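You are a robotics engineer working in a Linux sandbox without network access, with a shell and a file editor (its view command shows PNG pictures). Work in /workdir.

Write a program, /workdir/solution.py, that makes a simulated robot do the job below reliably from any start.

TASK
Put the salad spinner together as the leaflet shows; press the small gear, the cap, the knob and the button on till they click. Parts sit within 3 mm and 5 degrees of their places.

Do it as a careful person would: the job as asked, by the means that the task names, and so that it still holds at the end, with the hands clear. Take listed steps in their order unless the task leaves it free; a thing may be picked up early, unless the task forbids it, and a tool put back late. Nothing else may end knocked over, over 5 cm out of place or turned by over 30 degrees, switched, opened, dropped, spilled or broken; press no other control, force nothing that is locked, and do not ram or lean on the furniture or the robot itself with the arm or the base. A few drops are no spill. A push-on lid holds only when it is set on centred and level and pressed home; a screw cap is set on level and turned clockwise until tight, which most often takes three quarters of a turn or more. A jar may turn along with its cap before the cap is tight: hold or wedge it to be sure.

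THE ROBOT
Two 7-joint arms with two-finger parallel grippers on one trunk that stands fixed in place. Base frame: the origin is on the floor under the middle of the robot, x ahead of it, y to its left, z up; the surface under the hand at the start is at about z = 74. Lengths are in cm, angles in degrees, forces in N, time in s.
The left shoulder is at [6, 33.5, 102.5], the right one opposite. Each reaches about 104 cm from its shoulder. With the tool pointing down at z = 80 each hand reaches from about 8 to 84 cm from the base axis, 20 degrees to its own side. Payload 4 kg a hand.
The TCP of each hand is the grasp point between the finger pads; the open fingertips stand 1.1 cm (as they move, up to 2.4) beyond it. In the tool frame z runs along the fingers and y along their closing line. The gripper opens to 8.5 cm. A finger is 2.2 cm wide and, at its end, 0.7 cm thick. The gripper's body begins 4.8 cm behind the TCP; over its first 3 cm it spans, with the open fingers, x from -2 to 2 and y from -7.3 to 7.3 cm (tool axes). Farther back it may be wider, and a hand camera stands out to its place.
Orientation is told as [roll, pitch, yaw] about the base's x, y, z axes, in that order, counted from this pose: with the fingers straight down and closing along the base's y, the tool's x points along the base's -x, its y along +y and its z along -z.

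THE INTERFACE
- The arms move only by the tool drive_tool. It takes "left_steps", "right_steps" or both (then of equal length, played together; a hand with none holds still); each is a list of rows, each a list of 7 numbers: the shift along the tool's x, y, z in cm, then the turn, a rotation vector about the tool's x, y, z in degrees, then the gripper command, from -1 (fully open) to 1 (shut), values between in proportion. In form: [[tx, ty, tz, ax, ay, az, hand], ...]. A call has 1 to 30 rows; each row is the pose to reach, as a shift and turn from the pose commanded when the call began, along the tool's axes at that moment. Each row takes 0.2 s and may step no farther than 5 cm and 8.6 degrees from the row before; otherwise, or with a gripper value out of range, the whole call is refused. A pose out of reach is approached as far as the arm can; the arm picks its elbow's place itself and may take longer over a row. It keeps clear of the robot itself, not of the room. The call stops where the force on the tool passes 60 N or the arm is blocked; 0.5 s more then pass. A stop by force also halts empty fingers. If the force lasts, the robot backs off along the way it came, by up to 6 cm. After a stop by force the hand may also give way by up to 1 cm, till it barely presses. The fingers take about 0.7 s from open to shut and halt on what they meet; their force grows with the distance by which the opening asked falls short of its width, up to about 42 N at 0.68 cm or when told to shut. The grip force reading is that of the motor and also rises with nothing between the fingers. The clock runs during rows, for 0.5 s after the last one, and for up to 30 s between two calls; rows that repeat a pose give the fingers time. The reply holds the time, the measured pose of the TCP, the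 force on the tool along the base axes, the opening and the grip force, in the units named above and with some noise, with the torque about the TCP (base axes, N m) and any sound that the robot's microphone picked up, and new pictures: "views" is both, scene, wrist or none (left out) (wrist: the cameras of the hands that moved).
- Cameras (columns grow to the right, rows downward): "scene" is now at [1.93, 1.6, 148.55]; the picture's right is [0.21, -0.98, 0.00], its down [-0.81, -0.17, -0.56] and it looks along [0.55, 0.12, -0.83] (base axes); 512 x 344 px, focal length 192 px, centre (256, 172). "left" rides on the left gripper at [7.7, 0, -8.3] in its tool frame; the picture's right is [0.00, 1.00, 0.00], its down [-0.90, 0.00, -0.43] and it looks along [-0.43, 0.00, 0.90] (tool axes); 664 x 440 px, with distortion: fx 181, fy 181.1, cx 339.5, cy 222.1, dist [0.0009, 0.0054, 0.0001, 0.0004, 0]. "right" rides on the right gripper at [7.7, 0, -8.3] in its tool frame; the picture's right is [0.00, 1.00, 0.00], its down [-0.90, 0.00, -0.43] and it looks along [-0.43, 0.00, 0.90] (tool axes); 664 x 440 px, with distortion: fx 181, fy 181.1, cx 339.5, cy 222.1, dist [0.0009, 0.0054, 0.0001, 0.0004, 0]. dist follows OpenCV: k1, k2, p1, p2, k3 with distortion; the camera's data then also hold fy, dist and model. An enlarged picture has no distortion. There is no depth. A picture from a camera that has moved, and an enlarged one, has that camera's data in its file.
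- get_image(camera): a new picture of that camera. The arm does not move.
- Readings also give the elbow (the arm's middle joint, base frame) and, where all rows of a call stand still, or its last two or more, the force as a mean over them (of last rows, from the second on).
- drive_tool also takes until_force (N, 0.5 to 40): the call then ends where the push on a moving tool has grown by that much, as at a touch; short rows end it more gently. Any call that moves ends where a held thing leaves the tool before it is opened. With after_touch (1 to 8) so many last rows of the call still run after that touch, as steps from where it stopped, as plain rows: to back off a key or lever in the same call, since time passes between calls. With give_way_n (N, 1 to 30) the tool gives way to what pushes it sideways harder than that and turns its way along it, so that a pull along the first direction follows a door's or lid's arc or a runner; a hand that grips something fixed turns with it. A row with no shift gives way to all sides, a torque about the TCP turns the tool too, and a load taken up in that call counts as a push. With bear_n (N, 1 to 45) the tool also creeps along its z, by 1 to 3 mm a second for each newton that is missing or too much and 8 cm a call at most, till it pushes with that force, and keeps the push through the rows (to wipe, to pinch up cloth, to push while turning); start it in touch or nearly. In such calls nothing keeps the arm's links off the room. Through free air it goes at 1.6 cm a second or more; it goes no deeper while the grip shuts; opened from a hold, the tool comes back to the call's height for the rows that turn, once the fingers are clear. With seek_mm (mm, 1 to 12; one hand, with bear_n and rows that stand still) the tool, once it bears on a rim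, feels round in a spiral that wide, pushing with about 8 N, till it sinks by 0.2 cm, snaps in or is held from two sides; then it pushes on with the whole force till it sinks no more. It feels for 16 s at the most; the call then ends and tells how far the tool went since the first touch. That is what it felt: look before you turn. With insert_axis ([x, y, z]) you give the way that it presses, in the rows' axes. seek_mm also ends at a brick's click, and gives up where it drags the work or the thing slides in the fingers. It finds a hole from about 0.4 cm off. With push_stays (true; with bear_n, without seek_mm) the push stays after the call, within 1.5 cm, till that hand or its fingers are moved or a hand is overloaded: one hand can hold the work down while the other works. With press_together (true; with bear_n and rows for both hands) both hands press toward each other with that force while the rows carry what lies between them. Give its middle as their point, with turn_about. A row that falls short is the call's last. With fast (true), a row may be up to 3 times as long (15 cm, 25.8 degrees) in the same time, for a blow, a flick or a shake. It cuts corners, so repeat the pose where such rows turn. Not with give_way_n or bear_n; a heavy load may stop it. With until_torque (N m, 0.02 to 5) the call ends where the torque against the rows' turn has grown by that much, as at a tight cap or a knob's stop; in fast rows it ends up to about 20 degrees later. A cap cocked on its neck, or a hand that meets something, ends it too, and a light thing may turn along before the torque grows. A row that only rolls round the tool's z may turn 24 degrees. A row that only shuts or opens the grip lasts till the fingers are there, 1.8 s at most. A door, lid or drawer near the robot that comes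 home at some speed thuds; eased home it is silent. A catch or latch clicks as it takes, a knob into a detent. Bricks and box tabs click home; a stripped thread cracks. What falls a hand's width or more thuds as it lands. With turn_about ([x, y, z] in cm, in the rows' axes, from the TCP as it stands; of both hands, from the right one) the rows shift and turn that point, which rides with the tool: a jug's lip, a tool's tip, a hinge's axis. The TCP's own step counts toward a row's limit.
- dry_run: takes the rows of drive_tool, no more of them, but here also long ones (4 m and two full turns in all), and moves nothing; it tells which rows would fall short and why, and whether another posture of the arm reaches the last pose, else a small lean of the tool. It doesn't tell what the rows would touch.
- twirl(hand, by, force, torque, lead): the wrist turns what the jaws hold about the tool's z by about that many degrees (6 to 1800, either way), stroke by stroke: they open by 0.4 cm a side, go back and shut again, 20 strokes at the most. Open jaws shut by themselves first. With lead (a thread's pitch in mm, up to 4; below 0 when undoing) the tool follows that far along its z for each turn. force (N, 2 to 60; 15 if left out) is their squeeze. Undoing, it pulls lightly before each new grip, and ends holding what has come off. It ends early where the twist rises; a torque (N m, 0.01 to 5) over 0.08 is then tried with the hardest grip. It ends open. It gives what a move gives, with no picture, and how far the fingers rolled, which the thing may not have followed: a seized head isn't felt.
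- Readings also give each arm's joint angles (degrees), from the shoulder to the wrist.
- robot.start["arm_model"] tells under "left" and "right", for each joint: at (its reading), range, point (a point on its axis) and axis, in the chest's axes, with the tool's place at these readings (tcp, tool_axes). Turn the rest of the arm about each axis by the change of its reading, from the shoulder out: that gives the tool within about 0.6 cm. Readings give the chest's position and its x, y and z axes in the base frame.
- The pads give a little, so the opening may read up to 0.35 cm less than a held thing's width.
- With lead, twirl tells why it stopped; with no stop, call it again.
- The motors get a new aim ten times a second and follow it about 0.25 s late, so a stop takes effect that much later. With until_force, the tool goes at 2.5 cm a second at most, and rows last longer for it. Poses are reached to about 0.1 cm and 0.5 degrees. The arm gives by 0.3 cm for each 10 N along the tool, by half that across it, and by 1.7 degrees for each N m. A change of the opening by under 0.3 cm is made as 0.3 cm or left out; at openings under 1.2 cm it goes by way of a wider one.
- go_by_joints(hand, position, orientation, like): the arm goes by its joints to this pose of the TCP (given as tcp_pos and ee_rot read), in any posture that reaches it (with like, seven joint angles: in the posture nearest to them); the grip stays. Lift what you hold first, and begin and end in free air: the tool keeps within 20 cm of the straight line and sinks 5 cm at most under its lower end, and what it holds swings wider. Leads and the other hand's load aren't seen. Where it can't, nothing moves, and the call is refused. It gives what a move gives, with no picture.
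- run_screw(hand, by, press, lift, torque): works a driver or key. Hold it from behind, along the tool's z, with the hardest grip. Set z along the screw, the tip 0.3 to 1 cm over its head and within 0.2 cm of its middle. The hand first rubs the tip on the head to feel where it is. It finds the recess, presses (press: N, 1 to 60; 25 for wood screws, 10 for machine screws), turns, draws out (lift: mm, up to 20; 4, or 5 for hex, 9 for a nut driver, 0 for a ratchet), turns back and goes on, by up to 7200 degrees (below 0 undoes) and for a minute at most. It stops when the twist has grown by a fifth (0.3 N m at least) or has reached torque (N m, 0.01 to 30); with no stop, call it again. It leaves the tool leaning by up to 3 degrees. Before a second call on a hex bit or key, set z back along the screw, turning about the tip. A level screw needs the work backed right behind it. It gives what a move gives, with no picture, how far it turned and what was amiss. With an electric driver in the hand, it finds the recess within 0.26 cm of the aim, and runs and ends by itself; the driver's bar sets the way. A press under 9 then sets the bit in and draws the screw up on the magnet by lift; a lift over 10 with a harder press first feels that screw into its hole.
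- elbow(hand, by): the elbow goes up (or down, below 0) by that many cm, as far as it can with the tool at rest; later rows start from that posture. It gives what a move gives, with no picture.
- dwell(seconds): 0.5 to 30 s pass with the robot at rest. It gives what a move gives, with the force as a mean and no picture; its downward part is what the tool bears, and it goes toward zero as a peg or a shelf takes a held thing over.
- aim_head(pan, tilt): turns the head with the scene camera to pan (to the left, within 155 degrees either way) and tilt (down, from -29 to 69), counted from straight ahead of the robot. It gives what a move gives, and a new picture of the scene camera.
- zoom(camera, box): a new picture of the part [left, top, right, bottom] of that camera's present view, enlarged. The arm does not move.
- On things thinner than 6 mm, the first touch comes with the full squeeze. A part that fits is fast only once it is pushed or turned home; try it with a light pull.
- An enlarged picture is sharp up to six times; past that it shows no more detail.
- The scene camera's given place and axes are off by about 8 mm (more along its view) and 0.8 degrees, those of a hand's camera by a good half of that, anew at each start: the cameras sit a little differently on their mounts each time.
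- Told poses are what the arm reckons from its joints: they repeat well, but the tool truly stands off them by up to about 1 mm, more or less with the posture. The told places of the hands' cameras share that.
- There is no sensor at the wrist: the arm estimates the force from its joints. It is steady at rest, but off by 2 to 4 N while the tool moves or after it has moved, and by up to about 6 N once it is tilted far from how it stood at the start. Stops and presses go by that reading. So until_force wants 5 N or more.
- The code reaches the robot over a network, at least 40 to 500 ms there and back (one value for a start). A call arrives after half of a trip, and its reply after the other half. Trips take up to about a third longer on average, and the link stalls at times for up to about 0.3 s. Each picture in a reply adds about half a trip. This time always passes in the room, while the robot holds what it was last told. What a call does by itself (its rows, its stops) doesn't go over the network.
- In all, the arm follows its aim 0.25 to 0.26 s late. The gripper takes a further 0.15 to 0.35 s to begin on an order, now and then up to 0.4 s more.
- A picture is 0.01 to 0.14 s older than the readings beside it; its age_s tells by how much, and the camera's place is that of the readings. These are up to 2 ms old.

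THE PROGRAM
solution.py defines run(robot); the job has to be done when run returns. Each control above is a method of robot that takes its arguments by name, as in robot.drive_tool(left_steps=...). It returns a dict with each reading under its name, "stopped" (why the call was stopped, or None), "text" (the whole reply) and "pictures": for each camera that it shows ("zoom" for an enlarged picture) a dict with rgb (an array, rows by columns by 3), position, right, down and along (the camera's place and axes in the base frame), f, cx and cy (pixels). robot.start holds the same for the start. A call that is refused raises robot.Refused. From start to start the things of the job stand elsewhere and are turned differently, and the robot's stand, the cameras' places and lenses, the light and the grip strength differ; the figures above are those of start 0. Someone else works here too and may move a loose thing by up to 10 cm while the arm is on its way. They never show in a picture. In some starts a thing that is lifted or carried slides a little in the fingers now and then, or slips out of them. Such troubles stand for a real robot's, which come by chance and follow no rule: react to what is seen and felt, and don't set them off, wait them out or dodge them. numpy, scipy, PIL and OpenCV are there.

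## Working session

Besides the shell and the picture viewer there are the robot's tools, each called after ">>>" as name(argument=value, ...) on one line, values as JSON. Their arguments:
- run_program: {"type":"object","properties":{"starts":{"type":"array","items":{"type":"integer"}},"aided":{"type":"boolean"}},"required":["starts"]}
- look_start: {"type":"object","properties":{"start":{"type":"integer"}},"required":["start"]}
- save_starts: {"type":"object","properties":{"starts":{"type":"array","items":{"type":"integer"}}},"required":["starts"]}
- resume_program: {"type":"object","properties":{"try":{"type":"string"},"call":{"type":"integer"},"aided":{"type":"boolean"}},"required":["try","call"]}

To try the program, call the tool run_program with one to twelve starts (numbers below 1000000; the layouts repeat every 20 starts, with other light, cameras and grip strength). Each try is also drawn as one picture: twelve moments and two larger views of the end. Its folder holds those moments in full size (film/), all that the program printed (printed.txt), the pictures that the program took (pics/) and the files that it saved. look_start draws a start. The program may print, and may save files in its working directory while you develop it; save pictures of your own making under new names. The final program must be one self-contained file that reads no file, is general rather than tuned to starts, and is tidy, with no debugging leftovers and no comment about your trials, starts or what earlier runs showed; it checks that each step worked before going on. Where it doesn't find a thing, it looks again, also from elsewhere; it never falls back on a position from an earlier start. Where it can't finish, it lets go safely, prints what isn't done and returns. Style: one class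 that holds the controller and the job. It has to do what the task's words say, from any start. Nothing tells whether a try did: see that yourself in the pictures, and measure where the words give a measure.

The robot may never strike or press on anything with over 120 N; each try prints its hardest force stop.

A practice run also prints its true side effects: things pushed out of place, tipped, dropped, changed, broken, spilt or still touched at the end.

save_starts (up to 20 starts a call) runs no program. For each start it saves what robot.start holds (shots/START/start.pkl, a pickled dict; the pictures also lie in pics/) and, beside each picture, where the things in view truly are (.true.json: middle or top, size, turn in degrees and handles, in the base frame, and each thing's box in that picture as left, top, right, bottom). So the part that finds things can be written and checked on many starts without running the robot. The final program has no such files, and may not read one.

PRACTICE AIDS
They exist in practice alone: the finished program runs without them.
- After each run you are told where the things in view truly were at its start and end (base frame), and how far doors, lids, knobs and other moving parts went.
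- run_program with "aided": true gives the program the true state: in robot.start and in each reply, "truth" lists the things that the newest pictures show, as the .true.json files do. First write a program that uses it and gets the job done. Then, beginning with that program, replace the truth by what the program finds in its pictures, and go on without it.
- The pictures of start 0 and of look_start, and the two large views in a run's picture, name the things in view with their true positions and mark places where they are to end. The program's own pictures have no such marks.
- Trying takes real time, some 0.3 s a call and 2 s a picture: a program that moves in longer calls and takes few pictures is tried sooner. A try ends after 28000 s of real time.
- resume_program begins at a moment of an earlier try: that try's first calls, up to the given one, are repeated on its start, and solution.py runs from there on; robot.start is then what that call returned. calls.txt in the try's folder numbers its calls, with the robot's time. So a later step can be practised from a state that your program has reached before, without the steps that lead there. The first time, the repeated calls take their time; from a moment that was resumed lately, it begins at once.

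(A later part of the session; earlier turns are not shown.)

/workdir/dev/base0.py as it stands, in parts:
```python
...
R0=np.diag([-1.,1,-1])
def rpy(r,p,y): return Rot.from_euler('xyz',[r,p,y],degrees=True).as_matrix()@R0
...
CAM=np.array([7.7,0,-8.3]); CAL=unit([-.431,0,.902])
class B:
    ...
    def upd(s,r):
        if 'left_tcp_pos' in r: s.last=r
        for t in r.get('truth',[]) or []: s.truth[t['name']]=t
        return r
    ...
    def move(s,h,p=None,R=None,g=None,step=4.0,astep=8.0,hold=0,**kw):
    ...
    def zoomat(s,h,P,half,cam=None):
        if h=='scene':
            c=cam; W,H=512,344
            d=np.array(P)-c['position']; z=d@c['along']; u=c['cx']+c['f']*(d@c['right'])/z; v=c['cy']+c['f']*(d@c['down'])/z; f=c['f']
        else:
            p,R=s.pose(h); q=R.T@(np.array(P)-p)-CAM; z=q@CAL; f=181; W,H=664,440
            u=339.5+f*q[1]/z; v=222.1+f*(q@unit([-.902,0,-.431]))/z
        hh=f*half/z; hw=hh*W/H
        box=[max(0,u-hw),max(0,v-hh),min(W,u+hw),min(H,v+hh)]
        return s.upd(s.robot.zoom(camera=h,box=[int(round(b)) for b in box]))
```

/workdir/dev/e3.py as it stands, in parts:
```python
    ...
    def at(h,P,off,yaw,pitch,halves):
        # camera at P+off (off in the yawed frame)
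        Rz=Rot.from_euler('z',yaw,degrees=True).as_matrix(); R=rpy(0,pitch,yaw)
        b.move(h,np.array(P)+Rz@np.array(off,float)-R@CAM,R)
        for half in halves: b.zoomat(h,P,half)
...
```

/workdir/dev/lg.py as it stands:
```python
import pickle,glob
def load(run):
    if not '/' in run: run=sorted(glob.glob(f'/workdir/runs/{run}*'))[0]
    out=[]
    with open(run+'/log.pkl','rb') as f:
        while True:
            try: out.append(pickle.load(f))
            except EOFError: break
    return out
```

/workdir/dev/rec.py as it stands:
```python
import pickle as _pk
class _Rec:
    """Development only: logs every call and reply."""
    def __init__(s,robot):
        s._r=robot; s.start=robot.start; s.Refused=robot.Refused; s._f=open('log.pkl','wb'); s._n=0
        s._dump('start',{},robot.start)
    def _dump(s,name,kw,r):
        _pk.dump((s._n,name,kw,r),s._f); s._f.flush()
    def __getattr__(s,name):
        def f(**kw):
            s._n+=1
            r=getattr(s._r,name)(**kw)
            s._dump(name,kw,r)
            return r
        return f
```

```bash
cd /workdir/dev; cat > geo0.py <<'E'
import numpy as np, cv2
from types import SimpleNamespace as NS
from scipy.spatial.transform import Rotation
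from scipy.optimize import least_squares
def unit(v): v=np.asarray(v,float); return v/np.linalg.norm(v)
def rot(v): return cv2.Rodrigues(np.asarray(v,float))[0]
def make_view(pic,hand):
    axes=np.array([pic['right'],pic['down'],pic['along']],float)
    u,_,vt=np.linalg.svd(axes)
    img=cv2.GaussianBlur(pic['rgb'].astype(np.float32),(0,0),0.8)
    return NS(img=img,rgb=pic['rgb'],hand=hand,pos0=np.array(pic['position'],float),axes0=u@vt,f=pic['f'],c=np.array([pic['cx'],pic['cy']]))
def camera(v,mount):
    return v.pos0+v.axes0.T@mount[3:6], rot(mount[:3])@v.axes0
def project(P,pos,axes,f,c):
    q=(P-pos)@axes.T
    return q[:,:2]/q[:,2:]*f+c
def hidden(P,eye,lathes):
    out=np.zeros(len(P),bool)
    D=eye-P
    for l in lathes:
        pr=np.asarray(l['pr'],float); o=P-np.array([*l.get('at',(0,0)),0])
        a,b=pr[:-1],pr[1:]
        with np.errstate(all='ignore'):
          for (r0,z0),(r1,z1) in zip(a,b):
            if abs(z1-z0)<1e-6:
                t=(z0-o[:,2])/D[:,2]; r=np.hypot(o[:,0]+t*D[:,0],o[:,1]+t*D[:,1])
                out|=(t>0)&(t<1)&(r>min(r0,r1))&(r<max(r0,r1))
            else:
                k=(r1-r0)/(z1-z0); ro=r0+k*(o[:,2]-z0); dr=k*D[:,2]
                A=D[:,0]**2+D[:,1]**2-dr**2; B=o[:,0]*D[:,0]+o[:,1]*D[:,1]-ro*dr; C=o[:,0]**2+o[:,1]**2-ro**2
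                s=np.sqrt(B*B-A*C)
                for t in((-B-s)/A,(-B+s)/A):
                    z=o[:,2]+t*D[:,2]
                    out|=(t>0)&(t<1)&(z>min(z0,z1))&(z<max(z0,z1))
    return out
def points(ids,lathes):
    P=np.zeros((len(ids),3))
    for li,l in enumerate(lathes):
        m=ids[:,0]==li; pr=np.asarray(l['pr'],float); s=ids[m,1]; i=np.minimum(s.astype(int),len(pr)-2); fr=(s-i)[:,None]
        rz=pr[i]*(1-fr)+pr[i+1]*fr; at=l.get('at',(0,0))
        P[m]=np.c_[at[0]+rz[:,0]*np.cos(ids[m,2]),at[1]+rz[:,0]*np.sin(ids[m,2]),rz[:,1]]
    return P
def sample(lathes,eye,scale,gap=7):
    ids=[];T=[];N=[]
    for li,l in enumerate(lathes):
        pr=np.asarray(l['pr'],float); e=eye-np.array([*l.get('at',(0,0)),0]); d=np.diff(pr,axis=0); ln=np.linalg.norm(d,axis=1); nr=np.c_[d[:,1],-d[:,0]]/ln[:,None]
        closed=np.allclose(pr[0],pr[-1])
        for i,(r,z) in enumerate(pr):
            if r<1e-6 or i in l.get('skip',()) or (closed and i==len(pr)-1): continue
            n=int(np.clip(2*np.pi*r*scale/gap,16,140)); a=(np.arange(n)+.5)*2*np.pi/n
            nn=unit(nr[min(i,len(nr)-1)]+nr[i-1 if (i or closed) else 0])
            ids.append(np.c_[np.full(n,li),np.full(n,i),a]); T.append(np.c_[-np.sin(a),np.cos(a),0*a]); N.append(np.c_[nn[0]*np.cos(a),nn[0]*np.sin(a),nn[1]+0*a])
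        for i in range(len(d)):
            if nr[i,0]<0.2 or i in l.get('noside',()): continue
            cs=(nr[i]@pr[i]-nr[i,1]*e[2])/(nr[i,0]*np.hypot(e[0],e[1])+1e-9)
            n=int(min(ln[i]*scale/gap,40))
            if abs(cs)>=1 or n<1: continue
            for sg in(-1,1):
                a=np.arctan2(e[1],e[0])+sg*np.arccos(cs)
                ids.append(np.c_[np.full(n,li),i+(np.arange(n)+.5)/n,np.full(n,a)])
                T.append(np.tile([d[i,0]*np.cos(a)/ln[i],d[i,0]*np.sin(a)/ln[i],d[i,1]/ln[i]],(n,1))); N.append(np.tile([nr[i,0]*np.cos(a),nr[i,0]*np.sin(a),nr[i,1]],(n,1)))
    ids=np.vstack(ids);T=np.vstack(T);N=np.vstack(N);P=points(ids,lathes)
    ok=~hidden(P+0.012*N,eye,[l for l in lathes if not l.get('clear')])
    return ids[ok],P[ok],T[ok]
def edges(img,uv,n,w):
    s=np.arange(-int(w)-2,int(w)+3,dtype=np.float32); t=np.c_[-n[:,1],n[:,0]]
    prof=0
    for o in(-2,0,2):
        m=(uv+o*t)[:,None,:]+s[None,:,None]*n[:,None,:]
        prof=prof+cv2.remap(img,m.astype(np.float32),None,cv2.INTER_LINEAR,borderMode=cv2.BORDER_REPLICATE)/3
    g=np.linalg.norm(prof[:,2:]-prof[:,:-2],axis=2)/2
    a,b,c=g[:,:-2],g[:,1:-1],g[:,2:]
    pk=(b>a)&(b>=c); off=s[2:-2]+np.where(pk,0.5*(a-c)/np.minimum(a-2*b+c,-1e-6),0)
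    st=np.where(pk,b**2/(b**2+3.0**2),0)
    k=np.argmax(st*np.exp(-0.5*(off/(0.6*w))**2),axis=1); i=np.arange(len(k))
    return off[i,k],st[i,k]
def match(v,pos,axes,lathes,R,p,w,f=None):
    f=f or v.f
    eye=R.T@(pos-p); ids,P,T=sample(lathes,eye,f/np.linalg.norm(eye))
    X=P@R.T+p; uv=project(X,pos,axes,f,v.c); t=project(X+0.01*T@R.T,pos,axes,f,v.c)-uv
    n=np.c_[t[:,1],-t[:,0]]/(np.linalg.norm(t,axis=1)[:,None]+1e-12)
    H,W=v.img.shape[:2]; ok=(uv[:,0]>4)&(uv[:,0]<W-5)&(uv[:,1]>4)&(uv[:,1]<H-5)
    ids,P,uv,n=ids[ok],P[ok],uv[ok],n[ok]
    off,st=edges(v.img,uv,n,w)
    return NS(ids=ids,P=P,uv=uv,n=n,hit=uv+off[:,None]*n,st=st,off=off)
def best_shift(v,m,reach):
    gx=cv2.Sobel(v.img,cv2.CV_32F,1,0)/8; gy=cv2.Sobel(v.img,cv2.CV_32F,0,1)/8
    ang=np.arctan2(m.n[:,1],m.n[:,0])%np.pi; k=np.round(ang/np.pi*8).astype(int)%8
    tot=np.zeros((2*reach+1,2*reach+1),np.float32)
    for b in range(8):
        g=((gx*np.cos(b*np.pi/8)+gy*np.sin(b*np.pi/8))**2).sum(2); g=g/(g+25); g=cv2.GaussianBlur(g,(0,0),1.5); g=g-cv2.GaussianBlur(g,(0,0),6)
        g=np.pad(g,reach)
        for u,w in np.round(m.uv[k==b]).astype(int): tot+=g[w:w+2*reach+1,u:u+2*reach+1]
    j,i=np.unravel_index(np.argmax(tot),tot.shape)
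    return np.array([i-reach,j-reach],float)
def draw(v,m,sc=1):
    im=cv2.resize(v.rgb[...,::-1],None,fx=sc,fy=sc,interpolation=cv2.INTER_CUBIC)
    for (u,w),o,s in zip(m.uv,m.off,m.st):
        cv2.circle(im,(int(round((u+.5)*sc-.5)),int(round((w+.5)*sc-.5))),1,(255,0,255) if abs(o)<1.2 and s>.3 else (255,255,0),-1)
    return im
E
cat > dims.py <<'E'
from geo0 import *
from lg import load
def frame(q):
    return rot([q[3],q[4],0])@rot([0,0,q[5]]),np.array(q[:3])
def solve(views,model,d0,free,q0,fixq=(),mount=None,fitmount=False,ws=(10,6,4,3,2.5,2.5),out=None,sv=0.03,shift=30,verbose=True):
    d=dict(d0); q=np.array(q0,float); mount=np.zeros(7) if mount is None else mount.copy(); nv=np.zeros((len(views),3))
    fq=[i for i in range(6) if i not in fixq]
    for it,w in enumerate([None]+list(ws)):
        R,p=frame(q); ms=[]
        for v,o in zip(views,nv):
            pos,ax=camera(v,mount); m=match(v,pos+o,ax,model(d),R,p,w or 3,v.f*(1+mount[6]))
            if w is None: m.hit=m.uv+best_shift(v,m,shift); m.st[:]=1
            ms.append(m)
        fr=free if it>0 else []
        def unpack(x):
            dd=dict(d); dd.update(zip(fr,x[:len(fr)])); k=len(fr); qq=q.copy(); qq[fq]=x[k:k+len(fq)]; k+=len(fq)
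            mm=mount
            if fitmount: mm=x[k:k+7]; k+=7
            return dd,qq,mm,x[k:].reshape(-1,3)
        def res(x):
            dd,qq,mm,oo=unpack(x); R,p=frame(qq); L=model(dd); r=[]
            for v,m,o in zip(views,ms,oo):
                pos,ax=camera(v,mm); e=((project(points(m.ids,L)@R.T+p,pos+o,ax,v.f*(1+mm[6]),v.c)-m.hit)*m.n).sum(1)
                c=(w or 20)/4; r.append(m.st*np.sign(e)*c*np.sqrt(np.log1p((e/c)**2)))
            r+= [oo.ravel()/sv*(1 if it else 3),[(dd[k]-d0[k])/0.3 for k in fr],(qq-q0)[fq]/2]
            if fitmount: r.append(mm/np.array([.01,.01,.01,.5,.5,.5,1e-5 if fitmount is True else .01]))
            return np.concatenate(r)
        x=np.r_[[d[k] for k in fr],q[fq],mount if fitmount else [],nv.ravel()]
        s=least_squares(res,x,method='lm',max_nfev=6*len(x))
        d,q,mount,nv=unpack(s.x)
    if verbose:
        print({k:round(float(x),3) for k,x in d.items()}); print(' pose',q[:3].round(3),np.degrees(q[3:]).round(2),' inl',[round(float(np.mean((abs(m.off)<1)&(m.st>.3))),2) for m in ms])
        if fitmount: print(' mount',np.degrees(mount[:3]).round(3),mount[3:].round(4))
        print(' nuis',nv.std(0).round(3),abs(nv).max(0).round(3))
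    if out:
        ims=[draw(v,m)[::-1,::-1] for v,m in zip(views,ms)][:6]
        while len(ims)%3: ims.append(0*ims[0])
        cv2.imwrite(out,np.vstack([np.hstack(ims[i:i+3]) for i in range(0,len(ims),3)]))
    return d,q,mount
def zooms(run):
    return {n:make_view(r['pictures']['zoom'],kw['camera']) for n,name,kw,r in load(run) if name=='zoom'}
def lgear(d):
    return [dict(pr=[(d['rh'],0),(3.5,0),(3.5,d['t']),(d['R'],d['t']),(d['R'],d['H']),(d['rh'],d['H']),(d['rh'],0)],skip=(1,2),noside=(1,)),
            dict(pr=[(d['rp'],d['t']),(d['rp'],2.3-d['c']),(d['rt'],2.3),(0,2.3)],at=(d['x'],0))]
def lid(d):
    return [dict(pr=[(d['rh'],d['fl']-d['th']),(9.25,d['fl']-d['th']),(9.25,0),(d['R'],0),(d['R'],d['H']),(d['Ri'],d['H']),(d['Ri'],d['fl']),(d['rh'],d['fl']),(d['rh'],d['fl']-d['th'])],skip=(1,2)),
            dict(pr=[(d['rp'],d['fl']),(d['rp'],d['hp']-d['c']),(d['rt'],d['hp']),(0,d['hp'])],at=(d['x'],0)),
            dict(pr=[(d['so'],d['fl']),(d['so'],d['sh']),(d['si'],d['sh']),(d['si'],d['sf']),(0,d['sf'])],at=(-d['sx'],0))]
if __name__=='__main__':
    Z=zooms('005'); print(list(Z))
    V=[Z[n] for n in (3,5,7,17,19,21)]
    d=dict(rh=.61,t=.8,R=1.3,H=1.8,rp=.38,c=.15,rt=.23,x=2.55)
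    d,q,m=solve(V,lgear,d,list(d),[46.5,-28.5,74.7,0,0,np.radians(-119)],fixq=(2,3,4),fitmount=True,out='../pics/m1.png')
    V=[Z[n] for n in (23,26,29,24,30,36,27,32,33,35)]
    d=dict(rh=.61,fl=1.0,th=.3,R=9.6,H=2.4,Ri=9.25,rp=.55,hp=3.9,c=.15,rt=.4,x=4.6,so=1.35,si=1.05,sh=1.7,sf=1.0,sx=5.2)
    d,q,m=solve(V,lid,d,list(d),[64.3,-14,74,0,0,np.radians(-90)],fixq=(2,3,4),mount=m,fitmount=True,out='../pics/m2.png',ws=(16,12,10,6,4,3,2.5,2.5))
E
time python3 dims.py
```

```text
[3, 5, 7, 9, 11, 13, 15, 17, 19, 21, 23, 24, 26, 27, 29, 30, 32, 33, 35, 36, 38, 40, 42, 44, 46, 48, 50, 52, 54, 56, 58, 60, 63, 64, 66, 67, 69, 70, 72, 73, 75, 76, 78, 79, 81, 82, 84, 85, 87, 88, 90, 91, 93, 94, 97, 98, 100, 101, 103, 104, 106, 107]
{'rh': 0.652, 't': 0.786, 'R': 1.351, 'H': 1.788, 'rp': 0.4, 'c': 0.159, 'rt': 0.249, 'x': 2.651}
 pose [ 46.426 -28.677  74.7  ] [   0.      0.   -118.93]  inl [0.93, 0.91, 0.91, 0.92, 0.89, 0.88]
 mount [-0.024  0.376  0.19 ] [ 0.3182  0.336  -0.209   0.    ]
 nuis [0.021 0.024 0.01 ] [0.043 0.044 0.016]
{'rh': 0.604, 'fl': 1.116, 'th': 0.3, 'R': 9.555, 'H': 2.319, 'Ri': 9.2, 'rp': 0.594, 'hp': 3.757, 'c': 0.002, 'rt': 0.596, 'x': 4.976, 'so': 1.2, 'si': 1.2, 'sh': 1.732, 'sf': 1.0, 'sx': 5.293}
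 pose [ 64.147 -14.111  74.   ] [  0.     0.   -89.58]  inl [0.78, 0.86, 0.87, 0.71, 0.8, 0.68, 0.74, 0.88, 0.76, 0.82]
 mount [0.169 0.373 0.238] [ 0.3364  0.2737 -0.1325 -0.    ]
 nuis [0.024 0.028 0.024] [0.043 0.046 0.045]
real	0m17.070s
user	0m16.561s
sys	0m0.593s
```

View /workdir/pics/m2.png

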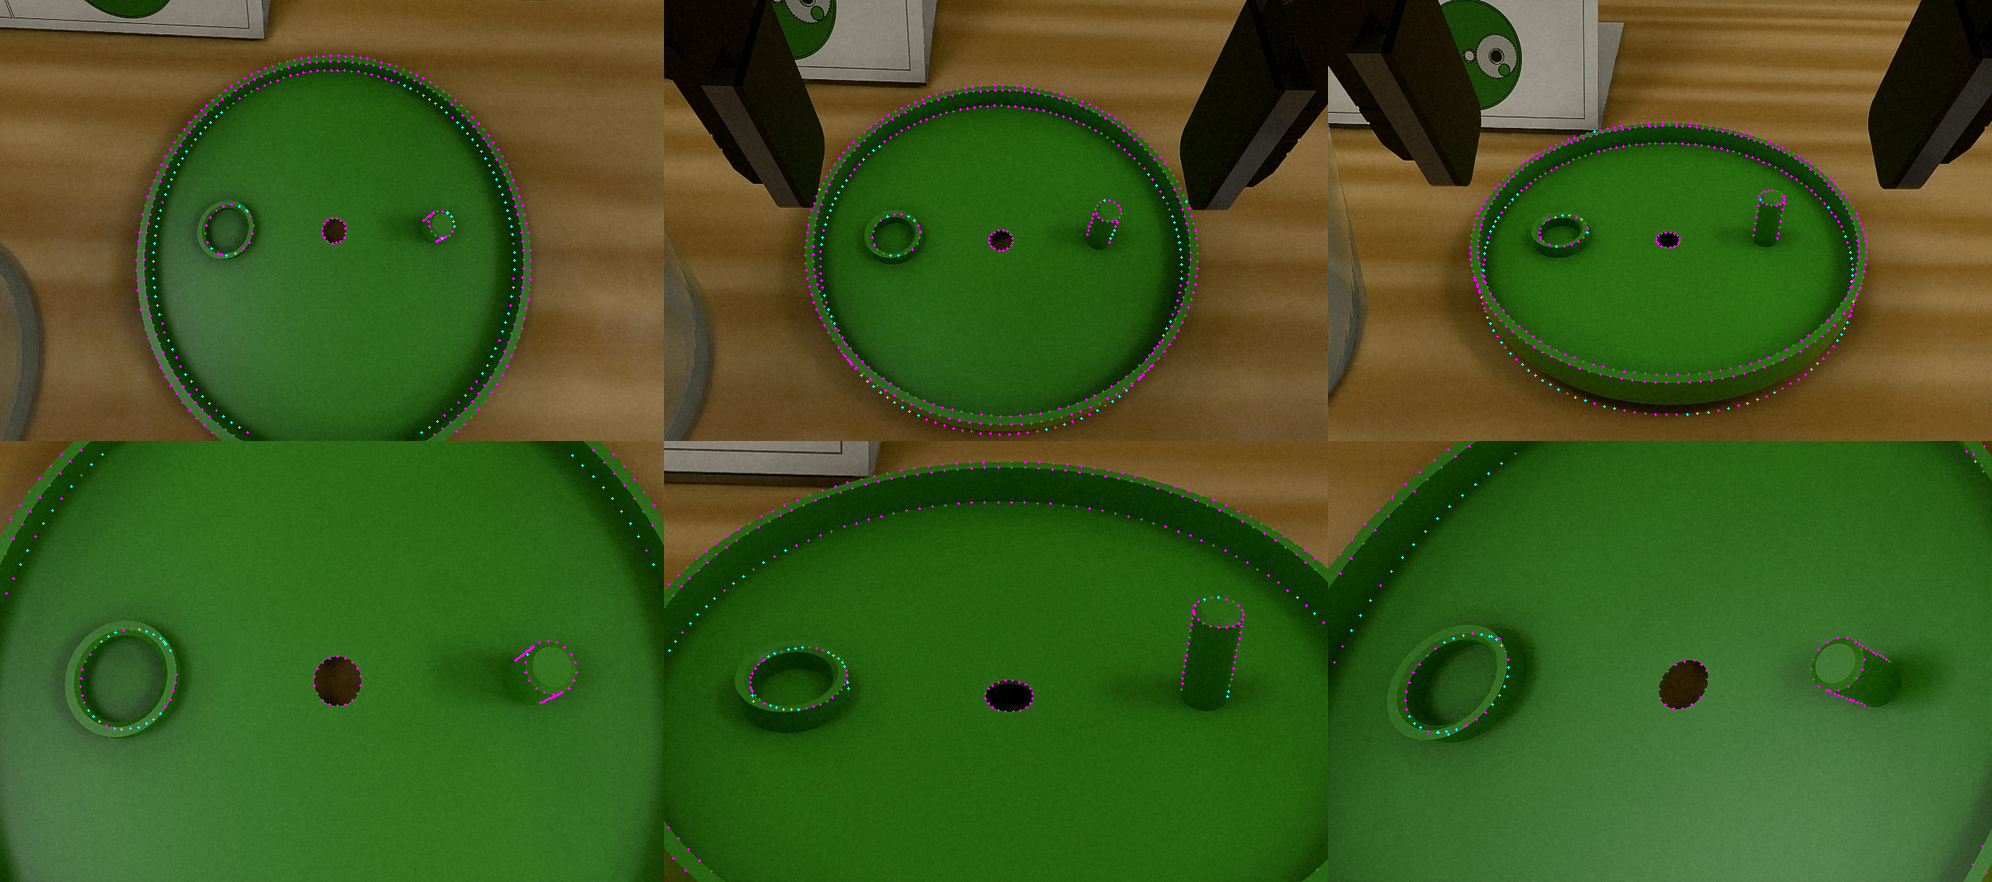

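```bash
cd /workdir/dev; sed -i "s/c=np.array(\[pic\['cx'\],pic\['cy'\]\]))/c=np.array([pic['cx'],pic['cy']])-0.5)/; s/ok=~hidden(P+0.012\*N,eye/ok=~hidden(P+0.012*N+[0,0,0.003],eye/" geo0.py
cat > d2.py <<'E'
from dims import *
import pickle
Z=zooms('005')
def lid(d):
    return [dict(pr=[(d['rh'],d['fl']-d['th']),(8.5,d['fl']-d['th']),(8.5,0),(8.8,0),(8.8,d['lo']),(d['R'],d['lo']),(d['R'],d['H']),(d['Ri'],d['H']),(d['Ri'],d['fl']),(d['rh'],d['fl']),(d['rh'],d['fl']-d['th'])],skip=(0,1,2,3,4),noside=(3,)),
            dict(pr=[(d['rp'],d['fl']),(d['rp'],d['hp']-d['c']),(d['rt'],d['hp']),(0,d['hp'])],at=(d['x'],0)),
            dict(pr=[(d['so'],d['fl']),(d['so'],d['sh']),(d['si'],d['sh']),(d['si'],d['sf']),(0,d['sf'])],at=(-d['sx'],0))]
V=[Z[n] for n in (23,26,29,24,30,36,27,32,33,35)]
d=dict(rh=.61,fl=1.1,th=.3,lo=.8,R=9.6,H=2.3,Ri=9.25,rp=.6,hp=3.9,c=.15,rt=.45,x=4.95,so=1.36,si=1.08,sh=1.8,sf=1.1,sx=5.4)
d,q,m=solve(V,lid,d,[k for k in d if k not in('R','th')],[64.15,-14.11,74,0,0,np.radians(-89.6)],fixq=(2,3,4),mount=np.array([.003,.0065,.004,.33,.28,-.15,0]),fitmount=True,out='../pics/m2.png',ws=(4,3,3,3,2.5,2.5),shift=5)
mR=m
V=[Z[n] for n in (3,5,7,17,19,21)]
d=dict(rh=.65,t=.8,R=1.35,H=1.8,rp=.4,c=.15,rt=.25,x=2.65)
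solve(V,lgear,d,list(d),[46.43,-28.68,74.7,0,0,np.radians(-119)],fixq=(3,4),mount=mR,shift=8)
def sg(d): return [dict(pr=[(0,0),(.9,0),(.9,d['t']),(d['R'],d['t']),(d['R'],d['H']-d['c']),(d['rt'],d['H']),(0,d['H'])],skip=(1,2),noside=(1,))]
d=dict(t=.8,R=.85,H=2.1,c=.1,rt=.78)
solve([Z[n] for n in (38,40,42)],sg,d,['R','H','c','rt'],[45.3,-7,74.7,0,0,0],fixq=(2,3,4,5),mount=mR,ws=(8,6,4,3,2.5))
def cyl(d): return [dict(pr=[(0,0),(d['R'],0),(d['R'],d['H']-d['c']),(d['rt'],d['H']),(0,d['H'])])]
d=dict(R=1.0,H=2.2,c=.15,rt=.85)
solve([Z[n] for n in (56,58,60)],cyl,d,list(d),[37.3,-29.7,74.,0,0,0],fixq=(3,4,5),mount=mR,ws=(8,6,4,3,2.5))
d=dict(R=1.05,H=3.4,c=.15,rt=.9)
a=np.array([np.cos(np.radians(-125)),np.sin(np.radians(-125)),0])
solve([Z[n] for n in (50,52,54)],cyl,d,list(d),[*(np.array([42.9,-14.4,75.75])-1.7*a),*(np.cross([0,0,1],a)*np.pi/2)[:2],0],fixq=(5,),mount=mR,ws=(16,12,8,6,4,3,2.5),out='../pics/m3.png')
d=dict(R=1.1,H=1.5,c=.08,rt=1.02)
a=np.array([-np.sin(.45),0.03,np.cos(.45)])
solve([Z[n] for n in (44,46,48)],cyl,d,list(d),[*(np.array([39.1,-8.5,75.1])-.75*a),0,-.45,0],fixq=(5,),mount=mR,ws=(16,12,8,6,4,3,2.5))
def cover(d): return [dict(pr=[(d['rh'],0),(d['R'],0),(d['R'],d['t']),(d['r'],d['t']),(d['r'],d['H']),(d['rh'],d['H']),(d['rh'],0)])]
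d=dict(rh=.56,R=7.9,t=.25,r=1.5,H=1.4)
d,q,mL=solve([Z[n] for n in (63,66,69,64,70,79,67,72,73,75,76,78)],cover,d,['rh','t','r','H'],[65.5,30,74,0,0,0],fixq=(2,3,4,5),fitmount=True,ws=(8,6,4,3,2.5),shift=50)
def basket(d): return [dict(pr=[(0,0),(d['rb'],0),(d['R']-.2,d['H']-d['t']),(d['R'],d['H']-d['t']),(d['R'],d['H']),(d['Ri'],d['H']),(d['rf'],d['fl']),(d['rc'],d['fl']),(d['rc'],d['hc']),(d['rs'],d['hc']),(d['rs'],d['hs']-d['c']),(d['rt'],d['hs']),(0,d['hs'])],skip=(2,),noside=(1,))]
d=dict(rb=6.2,R=7.8,H=8.0,t=.3,Ri=7.5,rf=6.0,fl=.3,rc=1.0,hc=8.0,rs=.5,hs=11.4,c=.2,rt=.3)
d,q,_=solve([Z[n] for n in (81,84,93,82,85,94,87,88,90,91)],basket,d,[k for k in d],[45.2,40.2,74,0,0,0],fixq=(2,3,4,5),mount=mL,ws=(12,10,8,6,4,3,2.5),shift=10,out='../pics/m1.png')
pickle.dump((mL,mR),open('m005.pkl','wb'))
E
time python3 d2.py
```

```text
{'rh': 0.607, 'fl': 1.301, 'th': 0.3, 'lo': 1.001, 'R': 9.6, 'H': 2.507, 'Ri': 9.243, 'rp': 0.596, 'hp': 4.109, 'c': 0.15, 'rt': 0.446, 'x': 5.0, 'so': 1.399, 'si': 1.036, 'sh': 2.004, 'sf': 1.325, 'sx': 5.496}
 pose [ 64.169 -14.106  74.   ] [  0.     0.   -89.62]  inl [0.79, 0.87, 0.93, 0.84, 0.83, 0.8, 0.77, 0.87, 0.82, 0.88]
 mount [0.148 0.367 0.275] [ 0.3101  0.3876 -0.3922 -0.    ]
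 nuis [0.015 0.031 0.025] [0.025 0.056 0.049]
{'rh': 0.652, 't': 0.789, 'R': 1.352, 'H': 1.791, 'rp': 0.4, 'c': 0.16, 'rt': 0.249, 'x': 2.653}
 pose [ 46.441 -28.668  74.894] [   0.      0.   -118.85]  inl [0.92, 0.91, 0.89, 0.95, 0.89, 0.89]
 nuis [0.011 0.027 0.01 ] [0.02  0.039 0.016]
{'t': 0.8, 'R': 0.896, 'H': 2.139, 'c': 0.0, 'rt': 0.897}
 pose [45.312 -7.023 74.7  ] [0. 0. 0.]  inl [0.77, 0.75, 0.75]
 nuis [0.04  0.027 0.02 ] [0.054 0.035 0.047]
{'R': 0.998, 'H': 2.078, 'c': 0.219, 'rt': 0.852}
 pose [ 37.221 -29.765  74.296] [0. 0. 0.]  inl [0.67, 0.65, 0.71]
 nuis [0.023 0.017 0.023] [0.032 0.021 0.032]
{'R': 1.05, 'H': 3.343, 'c': 0.025, 'rt': 0.992}
 pose [ 43.877 -13.135  75.937] [ 72.19 -53.79   0.  ]  inl [0.7, 0.79, 0.85]
 nuis [0.014 0.01  0.007] [0.018 0.014 0.01 ]
{'R': 1.083, 'H': 1.427, 'c': 0.002, 'rt': 1.081}
 pose [39.444 -8.602 74.617] [ -2.13 -28.4    0.  ]  inl [0.62, 0.6, 0.65]
 nuis [0.011 0.009 0.047] [0.015 0.012 0.062]
{'rh': 0.57, 'R': 7.9, 't': 0.065, 'r': 1.5, 'H': 1.22}
 pose [65.551 30.045 74.   ] [0. 0. 0.]  inl [0.96, 0.97, 0.99, 0.95, 0.91, 0.97, 0.94, 0.98, 0.93, 0.97, 0.97, 0.97]
 mount [-0.033 -0.363  0.426] [-0.2018  0.1106  0.0333 -0.    ]
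 nuis [0.024 0.009 0.012] [0.059 0.021 0.024]
{'rb': 6.023, 'R': 7.777, 'H': 7.832, 't': -0.0, 'Ri': 7.461, 'rf': 5.864, 'fl': 0.725, 'rc': 1.098, 'hc': 7.387, 'rs': 0.498, 'hs': 11.228, 'c': 0.205, 'rt': 0.296}
 pose [45.218 40.22  74.   ] [0. 0. 0.]  inl [0.96, 0.86, 0.91, 0.91, 0.84, 0.91, 0.9, 0.82, 0.89, 0.84]
 nuis [0.018 0.018 0.02 ] [0.032 0.034 0.032]
real	0m31.303s
user	0m30.380s
sys	0m1.116s
```

View /workdir/pics/m1.png

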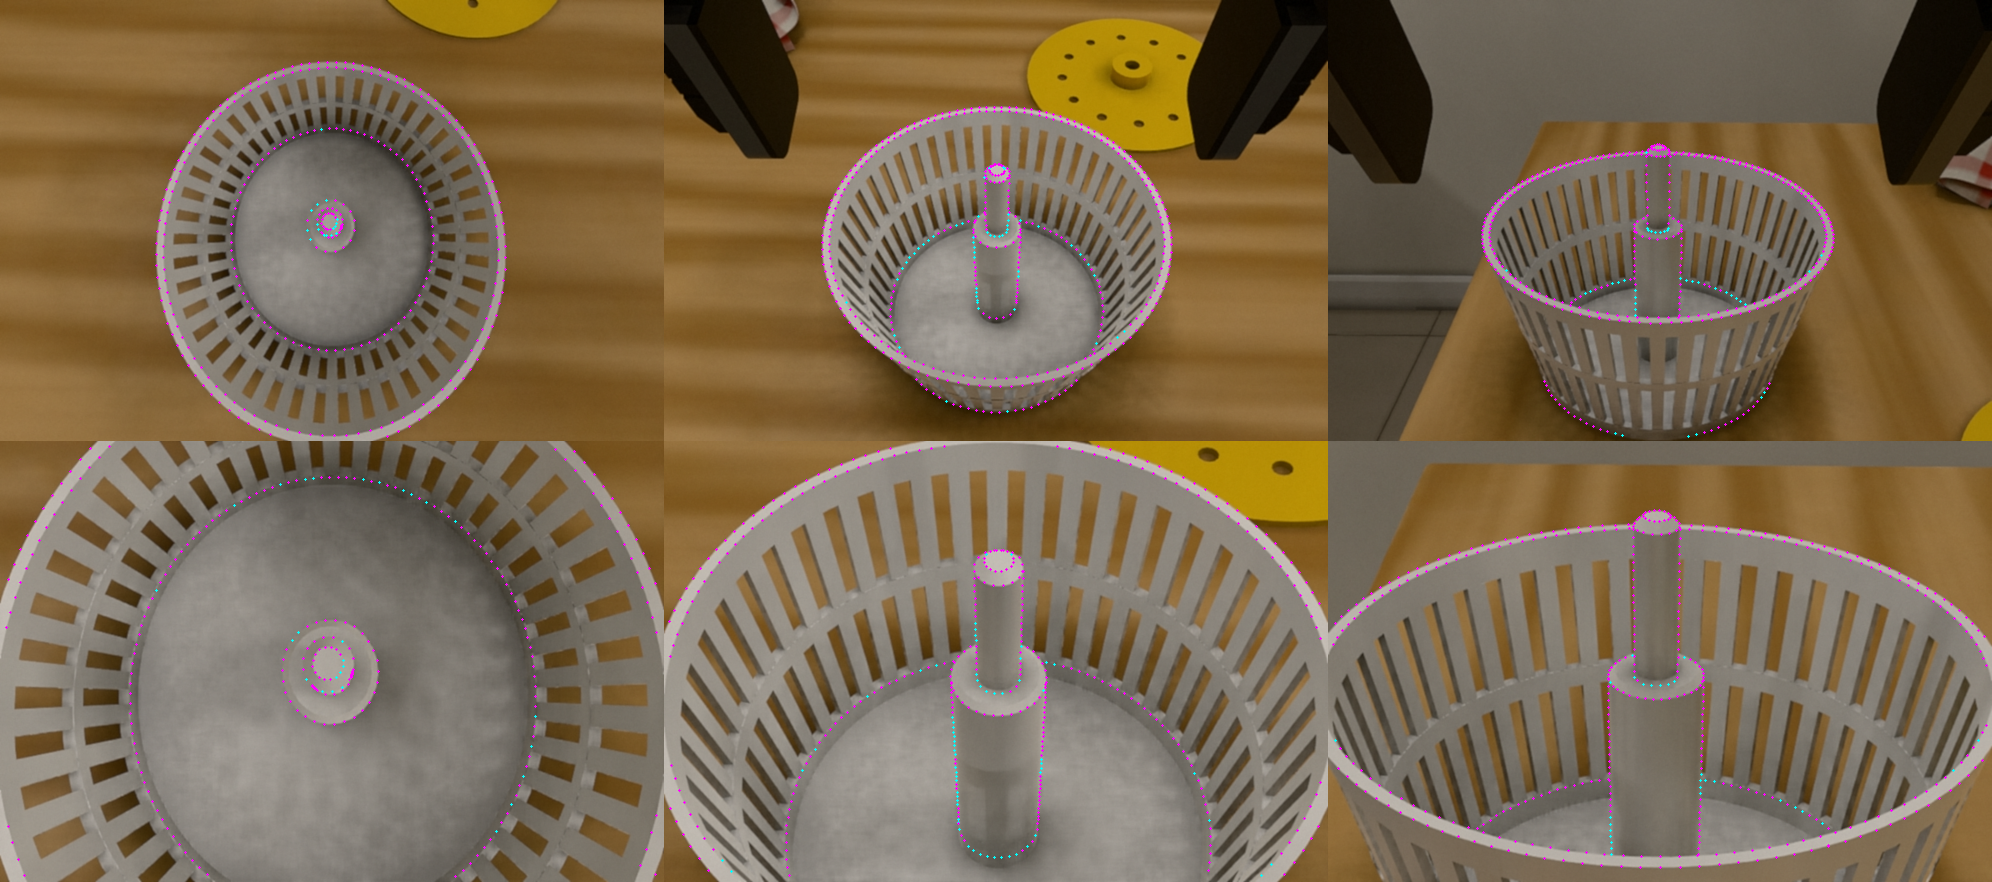

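```bash
cd /workdir/dev; cat > d3.py <<'E'
from dims import *
import pickle
Z=zooms('005'); mL,mR=pickle.load(open('m005.pkl','rb'))
mL[3:6]+=-0.175*np.array([0,.431,.902])*1; mR[3:6]+=0.209*np.array([0,.431,.902])*-1*-1
def piv(d): return [dict(pr=[(d['R'],d['z0']),(d['R'],d['z1']),(d['r'],d['z1']),(d['r'],d['z2']),(d['rt'],d['z3']),(0,d['z3'])])]
d=dict(R=1.6,z0=.45,z1=.9,r=.4,z2=1.6,rt=.13,z3=2.0)
d,q,_=solve([Z[n] for n in (98,101,104,107)],piv,d,list(d),[57.0,6.7,74,0,0,0],fixq=(2,3,4,5),mount=mL,ws=(14,10,8,6,4,3,2.5),shift=15,out='../pics/m2.png')
def bowl(d): return [dict(pr=[(d['a'],d['za']),(d['b'],d['za']),(d['c'],d['zc']),(d['R'],d['H']),(d['Ri'],d['H'])],clear=True)]
d=dict(a=5.2,za=0.1,b=6.2,c=6.4,zc=.6,R=9.2,H=10.6,Ri=8.95)
solve([Z[n] for n in (97,100,103,106)],bowl,d,list(d),q,fixq=(0,1,2,3,4,5),mount=mL,ws=(8,6,4,3,2.5),shift=2,out='../pics/m3.png',sv=0.005)
a=cv2.imread('../pics/m2.png');b=cv2.imread('../pics/m3.png'); cv2.imwrite('../pics/m.png',np.vstack([np.hstack([b[:440,664:1328],b[440:,:664],a[440:,:664]])]))
E
python3 d3.py
cat > e4.py <<'E'
def run(robot):
    robot=_Rec(robot)
    b=B(robot)
    P=np.array([42,-8,106.])
    b.move('right',P,R0)
    def camat(C,R): b.move('left',np.array(C,float)-R@CAM,R)
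    R=rpy(0,-45,0); R=Rot.from_euler('z',-60,degrees=True).as_matrix()@R
    b.move('left',[40,32,108],rpy(0,-30,-20))
    camat([42,34,116],rpy(0,-50,-60))
    for g in (-1,0,0.5,1):
        b.move('right',g=g,hold=4); print(g,b.last['right_gripper_width'])
        b.upd(robot.get_image(camera='right'))
    b.move('right',g=.5,hold=4)
    b.zoomat('left',P+[0,0,7],12)
    b.move('right',R=rpy(0,0,-90))
    b.zoomat('left',P+[0,0,7],12)
    b.move('right',g=-1,hold=4)
    b.zoomat('left',P+[0,0,7],12)
    b.move('left',[45,40,105],R0)
    b.move('right',[42,-40,100],R0)
    for g in (1,.5,.25,-1):
        b.move('right',[50,-42,78],R0,g=g,hold=3)
        print('before',b.last['right_tcp_pos'],b.last['right_force'],b.last['right_gripper_width'])
        r=b.move('right',[50,-42,74.5],R0,step=.15,until_force=6)
        print([l for l in r['text'].split('\n') if not l.startswith(('left','chest','head'))])
        r=b.upd(robot.dwell(seconds=1)); print(r['right_tcp_pos'],r['right_force'])
        r=b.upd(robot.drive_tool(right_steps=[[0,0,0,0,0,0,g]]*2)); print(r['right_tcp_pos'],r['right_force'])
        r=b.upd(robot.drive_tool(right_steps=[[0,0,0.2,0,0,0,g]]*3)); print(r['right_tcp_pos'],r['right_force'])
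        r=b.upd(robot.drive_tool(right_steps=[[0,0,0.2,0,0,0,g]]*3)); print(r['right_tcp_pos'],r['right_force'])
        r=b.upd(robot.drive_tool(right_steps=[[0,0,-1.4,0,0,0,g]]*3)); print(r['right_tcp_pos'],r['right_force'])
    r=robot.dry_run(right_steps=[[0,0,-10,0,0,0,0],[-40,0,-10,0,0,0,0],[0,0,-10,0,0,-100,0]]); print(r)
    r=robot.dry_run(right_steps=[[0,0,-10,0,0,0,0],[0,0,-10,0,0,170,0],[0,0,-10,0,0,260,0]]); print(r)
    b.move('right',[42,-40,100],R0)
E
cat base0.py rec.py e4.py > ../solution.py
```

```text
{'R': 1.79, 'z0': 0.819, 'z1': 0.819, 'r': 0.45, 'z2': 1.871, 'rt': 0.15, 'z3': 2.179}
 pose [56.93   6.698 74.   ] [0. 0. 0.]  inl [0.95, 0.94, 0.92, 0.81]
 nuis [0.018 0.013 0.024] [0.025 0.019 0.037]
{'a': 5.788, 'za': -0.106, 'b': 5.788, 'c': 6.789, 'zc': 0.376, 'R': 9.187, 'H': 10.471, 'Ri': 8.882}
 pose [56.93   6.698 74.   ] [0. 0. 0.]  inl [0.85, 0.77, 0.72, 0.75]
 nuis [0.005 0.005 0.002] [0.008 0.008 0.003]Traceback (most recent call last):
  File "/workdir/dev/d3.py", line 11, in <module>
    a=cv2.imread('../pics/m2.png');b=cv2.imread('../pics/m3.png'); cv2.imwrite('../pics/m.png',np.vstack([np.hstack([b[:440,664:1328],b[440:,:664],a[440:,:664]])]))
                                                                                                          ~~~~~~~~~^^^^^^^^^^^^^^^^^^^^^^^^^^^^^^^^^^^^^^^^^^^^^^
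    return _nx.concatenate(arrs, 1, dtype=dtype, casting=casting)
           ~~~~~~~~~~~~~~~^^^^^^^^^^^^^^^^^^^^^^^^^^^^^^^^^^^^^^^
ValueError: all the input array dimensions except for the concatenation axis must match exactly, but along dimension 0, the array at index 0 has size 440 and the array at index 1 has size 442
```

>>> run_program(starts=[0])

```text
start 0: the program ran to its end; ended at 95 s after 50 calls; force stops 0; side effects: none; picture: runs/006_start0/film.png
truly, at the start (base frame, cm): spinner bowl middle [56.9, 6.9, 79.3], turned -91.0 degrees; spinner basket middle [45.2, 40.2, 79.7], turned 58.0 degrees; basket cover middle [65.5, 30.0, 74.7], turned 0.0 degrees; spinner lid middle [64.3, -14.0, 75.9], turned -90.0 degrees; large gear middle [46.5, -28.5, 75.8], turned -119.0 degrees; small gear middle [45.3, -6.9, 75.7], turned 121.0 degrees; gear cap middle [39.1, -8.4, 75.1], turned -161.0 degrees; crank knob middle [42.9, -14.3, 75.7], turned -33.0 degrees; brake button middle [37.3, -29.6, 75.1], turned 107.0 degrees; prep board middle [45.4, -18.3, 74.3], turned -95.0 degrees; spinner leaflet middle [86.4, 11.2, 87.3], turned -92.0 degrees
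truly, at the end (base frame, cm): spinner bowl middle [56.9, 6.9, 79.3], turned -91.0 degrees; spinner basket middle [45.2, 40.2, 79.7], turned 58.0 degrees; basket cover middle [65.5, 30.0, 74.7], turned 0.0 degrees; spinner lid middle [64.3, -14.0, 75.9], turned -90.0 degrees; large gear middle [46.5, -28.5, 75.8], turned -119.0 degrees; small gear middle [45.3, -6.9, 75.7], turned 121.0 degrees; gear cap middle [39.1, -8.4, 75.1], turned -161.0 degrees; crank knob middle [42.9, -14.3, 75.7], turned -33.0 degrees; brake button middle [37.3, -29.6, 75.1], turned 107.0 degrees; prep board middle [45.4, -18.3, 74.3], turned -95.0 degrees
6, 1.7, 9.2]
[49.97, -41.98, 77.45] [-0.7, 0.3, -0.8]
before [50.06, -42.04, 78.01] [-1.2, 1.4, -0.6] 3.18
STOPPED stopped in row 13 (right hand): the force on the tool changed by as much as was asked; the commanded pose now lies on the row's line, as far along as the tool got
['t: 69.0', 'right_tcp_pos: [50.01, -42.05, 76.41]', 'right_ee_rot: [-0.1, 0.0, -0.2]', 'right_force: [-0.4, 2.3, 1.6]', 'right_wrist_torque: [-0.4, -0.21, 0.16]', 'right_gripper_width: 3.18', 'right_grip_force: 0.1', 'right_joint angles: [-42.5, 54.5, -50.4, 104.5, 55.5, 49.7, 144.0]', 'right_elbow: [30.5, -56.48, 127.3]', "right joints allow a turn about the tool's z of: [360.0, -40.0]", "stopped in row 13 (right hand): the force on the tool changed by as much as was asked; the commanded pose now lies on the row's line, as far along as the tool got"]
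[50.01, -42.05, 76.41] [-0.5, 2.4, 1.1]
[50.01, -42.05, 76.41] [-0.5, 2.4, 1.1]
[50.01, -42.06, 76.41] [-1.6, 2.2, 5.2]
[50.01, -42.06, 76.4] [-2.8, 2.3, 9.6]
[50.05, -41.99, 77.4] [1.2, 1.8, -0.1]
before [50.0, -42.05, 78.0] [1.0, -0.5, 0.7] 8.47
STOPPED stopped in row 23 (right hand): the force on the tool changed by as much as was asked; the commanded pose now lies on the row's line, as far along as the tool got
['t: 84.0', 'right_tcp_pos: [50.0, -41.97, 75.17]', 'right_ee_rot: [-0.1, 0.0, 0.2]', 'right_force: [0.7, 0.3, 0.3]', 'right_wrist_torque: [-0.07, 0.04, 0.11]', 'right_gripper_width: 8.47', 'right_grip_force: 0.3', 'right_joint angles: [-41.7, 55.6, -49.1, 104.7, 56.8, 48.3, 143.4]', 'right_elbow: [31.21, -56.52, 126.69]', "right joints allow a turn about the tool's z of: [360.0, -40.0]", "stopped in row 23 (right hand): the force on the tool changed by as much as was asked; the commanded pose now lies on the row's line, as far along as the tool got"]
[50.0, -41.98, 75.17] [0.6, 0.5, 0.2]
[50.0, -41.98, 75.17] [0.7, 0.5, 0.2]
[50.0, -41.99, 75.16] [-0.2, 0.2, 3.5]
[50.0, -41.99, 75.14] [-1.3, 0.2, 7.6]
[49.96, -41.99, 76.14] [2.6, 0.9, -0.8]
{'stopped': None, 'text': 'right hand would fall short: row 2, 3 (row 2: joint 7 at its end (1 is at the shoulder); short by 13.8 cm and 0.0 degrees; another posture of the arm reaches the last pose)', 'right hand would fall short': 'row 2, 3 (row 2: joint 7 at its end (1 is at the shoulder); short by 13.8 cm and 0.0 degrees; another posture of the arm reaches the last pose)', 'pictures': {}}
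{'stopped': None, 'text': 'every row is in reach', 'every row is in reach': '', 'pictures': {}}
```

```bash
cd /workdir/dev; grep -v "^\['t" ../runs/006_start0/printed.txt | cut -c1-150 | head -40; cat > d4.py <<'E'
from geo0 import *
from lg import load
import pickle
R0=np.diag([-1.,1,-1])
def rpy(r,p,y): return Rotation.from_euler('xyz',[r,p,y],degrees=True).as_matrix()@R0
mL,mR=pickle.load(open('m005.pkl','rb')); mL[3:6]+=-0.175*np.array([0,.431,.902]); mR[3:6]+=0.209*np.array([0,.431,.902])
L=load('006'); ims=[]; k=0; raw=[]
for n,name,kw,r in L:
    if 'right_tcp_pos' in r: p=np.array(r['right_tcp_pos']); R=rpy(*r['right_ee_rot'])
    if name=='get_image': raw.append(r['pictures']['right']['rgb'][...,::-1])
    if name=='zoom':
        v=make_view(r['pictures']['zoom'],'left'); pos,ax=camera(v,mL); print(R.T@(pos-p))
        a,z=np.meshgrid(np.arange(-12,12,.04),np.arange(-18,4,.04))
        P=np.c_[a.ravel(),0*a.ravel(),z.ravel()] if k==0 else np.c_[0*a.ravel(),a.ravel(),z.ravel()]
        uv=project(P@R.T+p,pos,ax,v.f,v.c).reshape(*a.shape,2).astype(np.float32)
        im=cv2.remap(v.rgb[...,::-1].copy(),uv,None,cv2.INTER_LINEAR); im=(255*(im/255.)**.55).astype(np.uint8)
        for t in range(-12,12,2): cv2.line(im,((t+12)*25,0),((t+12)*25,550),(0,255,255) if t==0 else (0,130,130),1); cv2.putText(im,str(t),((t+12)*25+2,545),0,.4,(255,0,0))
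        for t in range(-18,4,2): cv2.line(im,(0,(t+18)*25),(600,(t+18)*25),(0,255,255) if t==0 else (0,130,130),1); cv2.putText(im,str(t),(2,(t+18)*25+12),0,.4,(255,0,0))
        ims.append(im); k+=1
top=np.hstack(ims); bot=cv2.resize(np.hstack(raw),(1800,298))
cv2.imwrite('../pics/m.png',np.vstack([top,bot]))
E
python3 d4.py
```

```text
-1 8.5
0 4.23
0.5 2.13
1 0.0
before [49.97, -42.08, 78.02] [0.5, 2.3, 0.6] 0.0
STOPPED stopped in row 14 (right hand): the force on the tool changed by as much as was asked; the commanded pose now lies on the row's line, as far a
[49.96, -42.14, 76.46] [0.8, 2.6, 0.3]
[49.96, -42.14, 76.46] [0.8, 2.5, 0.3]
[49.96, -42.13, 76.46] [0.2, 1.2, 4.3]
[49.96, -42.13, 76.46] [-1.3, 2.4, 8.6]
[49.96, -42.07, 77.41] [0.7, 3.2, -0.1]
before [49.99, -42.02, 77.99] [-0.3, 2.4, 0.1] 2.06
STOPPED stopped in row 14 (right hand): the force on the tool changed by as much as was asked; the commanded pose now lies on the row's line, as far a
[50.04, -42.01, 76.48] [0.6, 1.7, 0.6]
[50.04, -42.01, 76.48] [0.5, 1.7, 0.7]
[50.04, -42.01, 76.48] [-0.5, 1.6, 4.9]
[50.04, -42.01, 76.48] [-1.6, 1.7, 9.2]
[49.97, -41.98, 77.45] [-0.7, 0.3, -0.8]
before [50.06, -42.04, 78.01] [-1.2, 1.4, -0.6] 3.18
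STOPPED stopped in row 13 (right hand): the force on the tool changed by as much as was asked; the commanded pose now lies on the row's line, as far a
[50.01, -42.05, 76.41] [-0.5, 2.4, 1.1]
[50.01, -42.05, 76.41] [-0.5, 2.4, 1.1]
[50.01, -42.06, 76.41] [-1.6, 2.2, 5.2]
[50.01, -42.06, 76.4] [-2.8, 2.3, 9.6]
[50.05, -41.99, 77.4] [1.2, 1.8, -0.1]
before [50.0, -42.05, 78.0] [1.0, -0.5, 0.7] 8.47
STOPPED stopped in row 23 (right hand): the force on the tool changed by as much as was asked; the commanded pose now lies on the row's line, as far a
[50.0, -41.98, 75.17] [0.6, 0.5, 0.2]
[50.0, -41.98, 75.17] [0.7, 0.5, 0.2]
[50.0, -41.99, 75.16] [-0.2, 0.2, 3.5]
[50.0, -41.99, 75.14] [-1.3, 0.2, 7.6]
[49.96, -41.99, 76.14] [2.6, 0.9, -0.8]
{'stopped': None, 'text': 'right hand would fall short: row 2, 3 (row 2: joint 7 at its end (1 is at the shoulder); short by 13.8 cm and 0.0 degrees; 
{'stopped': None, 'text': 'every row is in reach', 'every row is in reach': '', 'pictures': {}}
[  0.13678551  42.04738993 -10.12026853]
[42.05894919 -0.27688919 -9.96013045]
[42.06972601 -0.16019955 -9.98008262]
```

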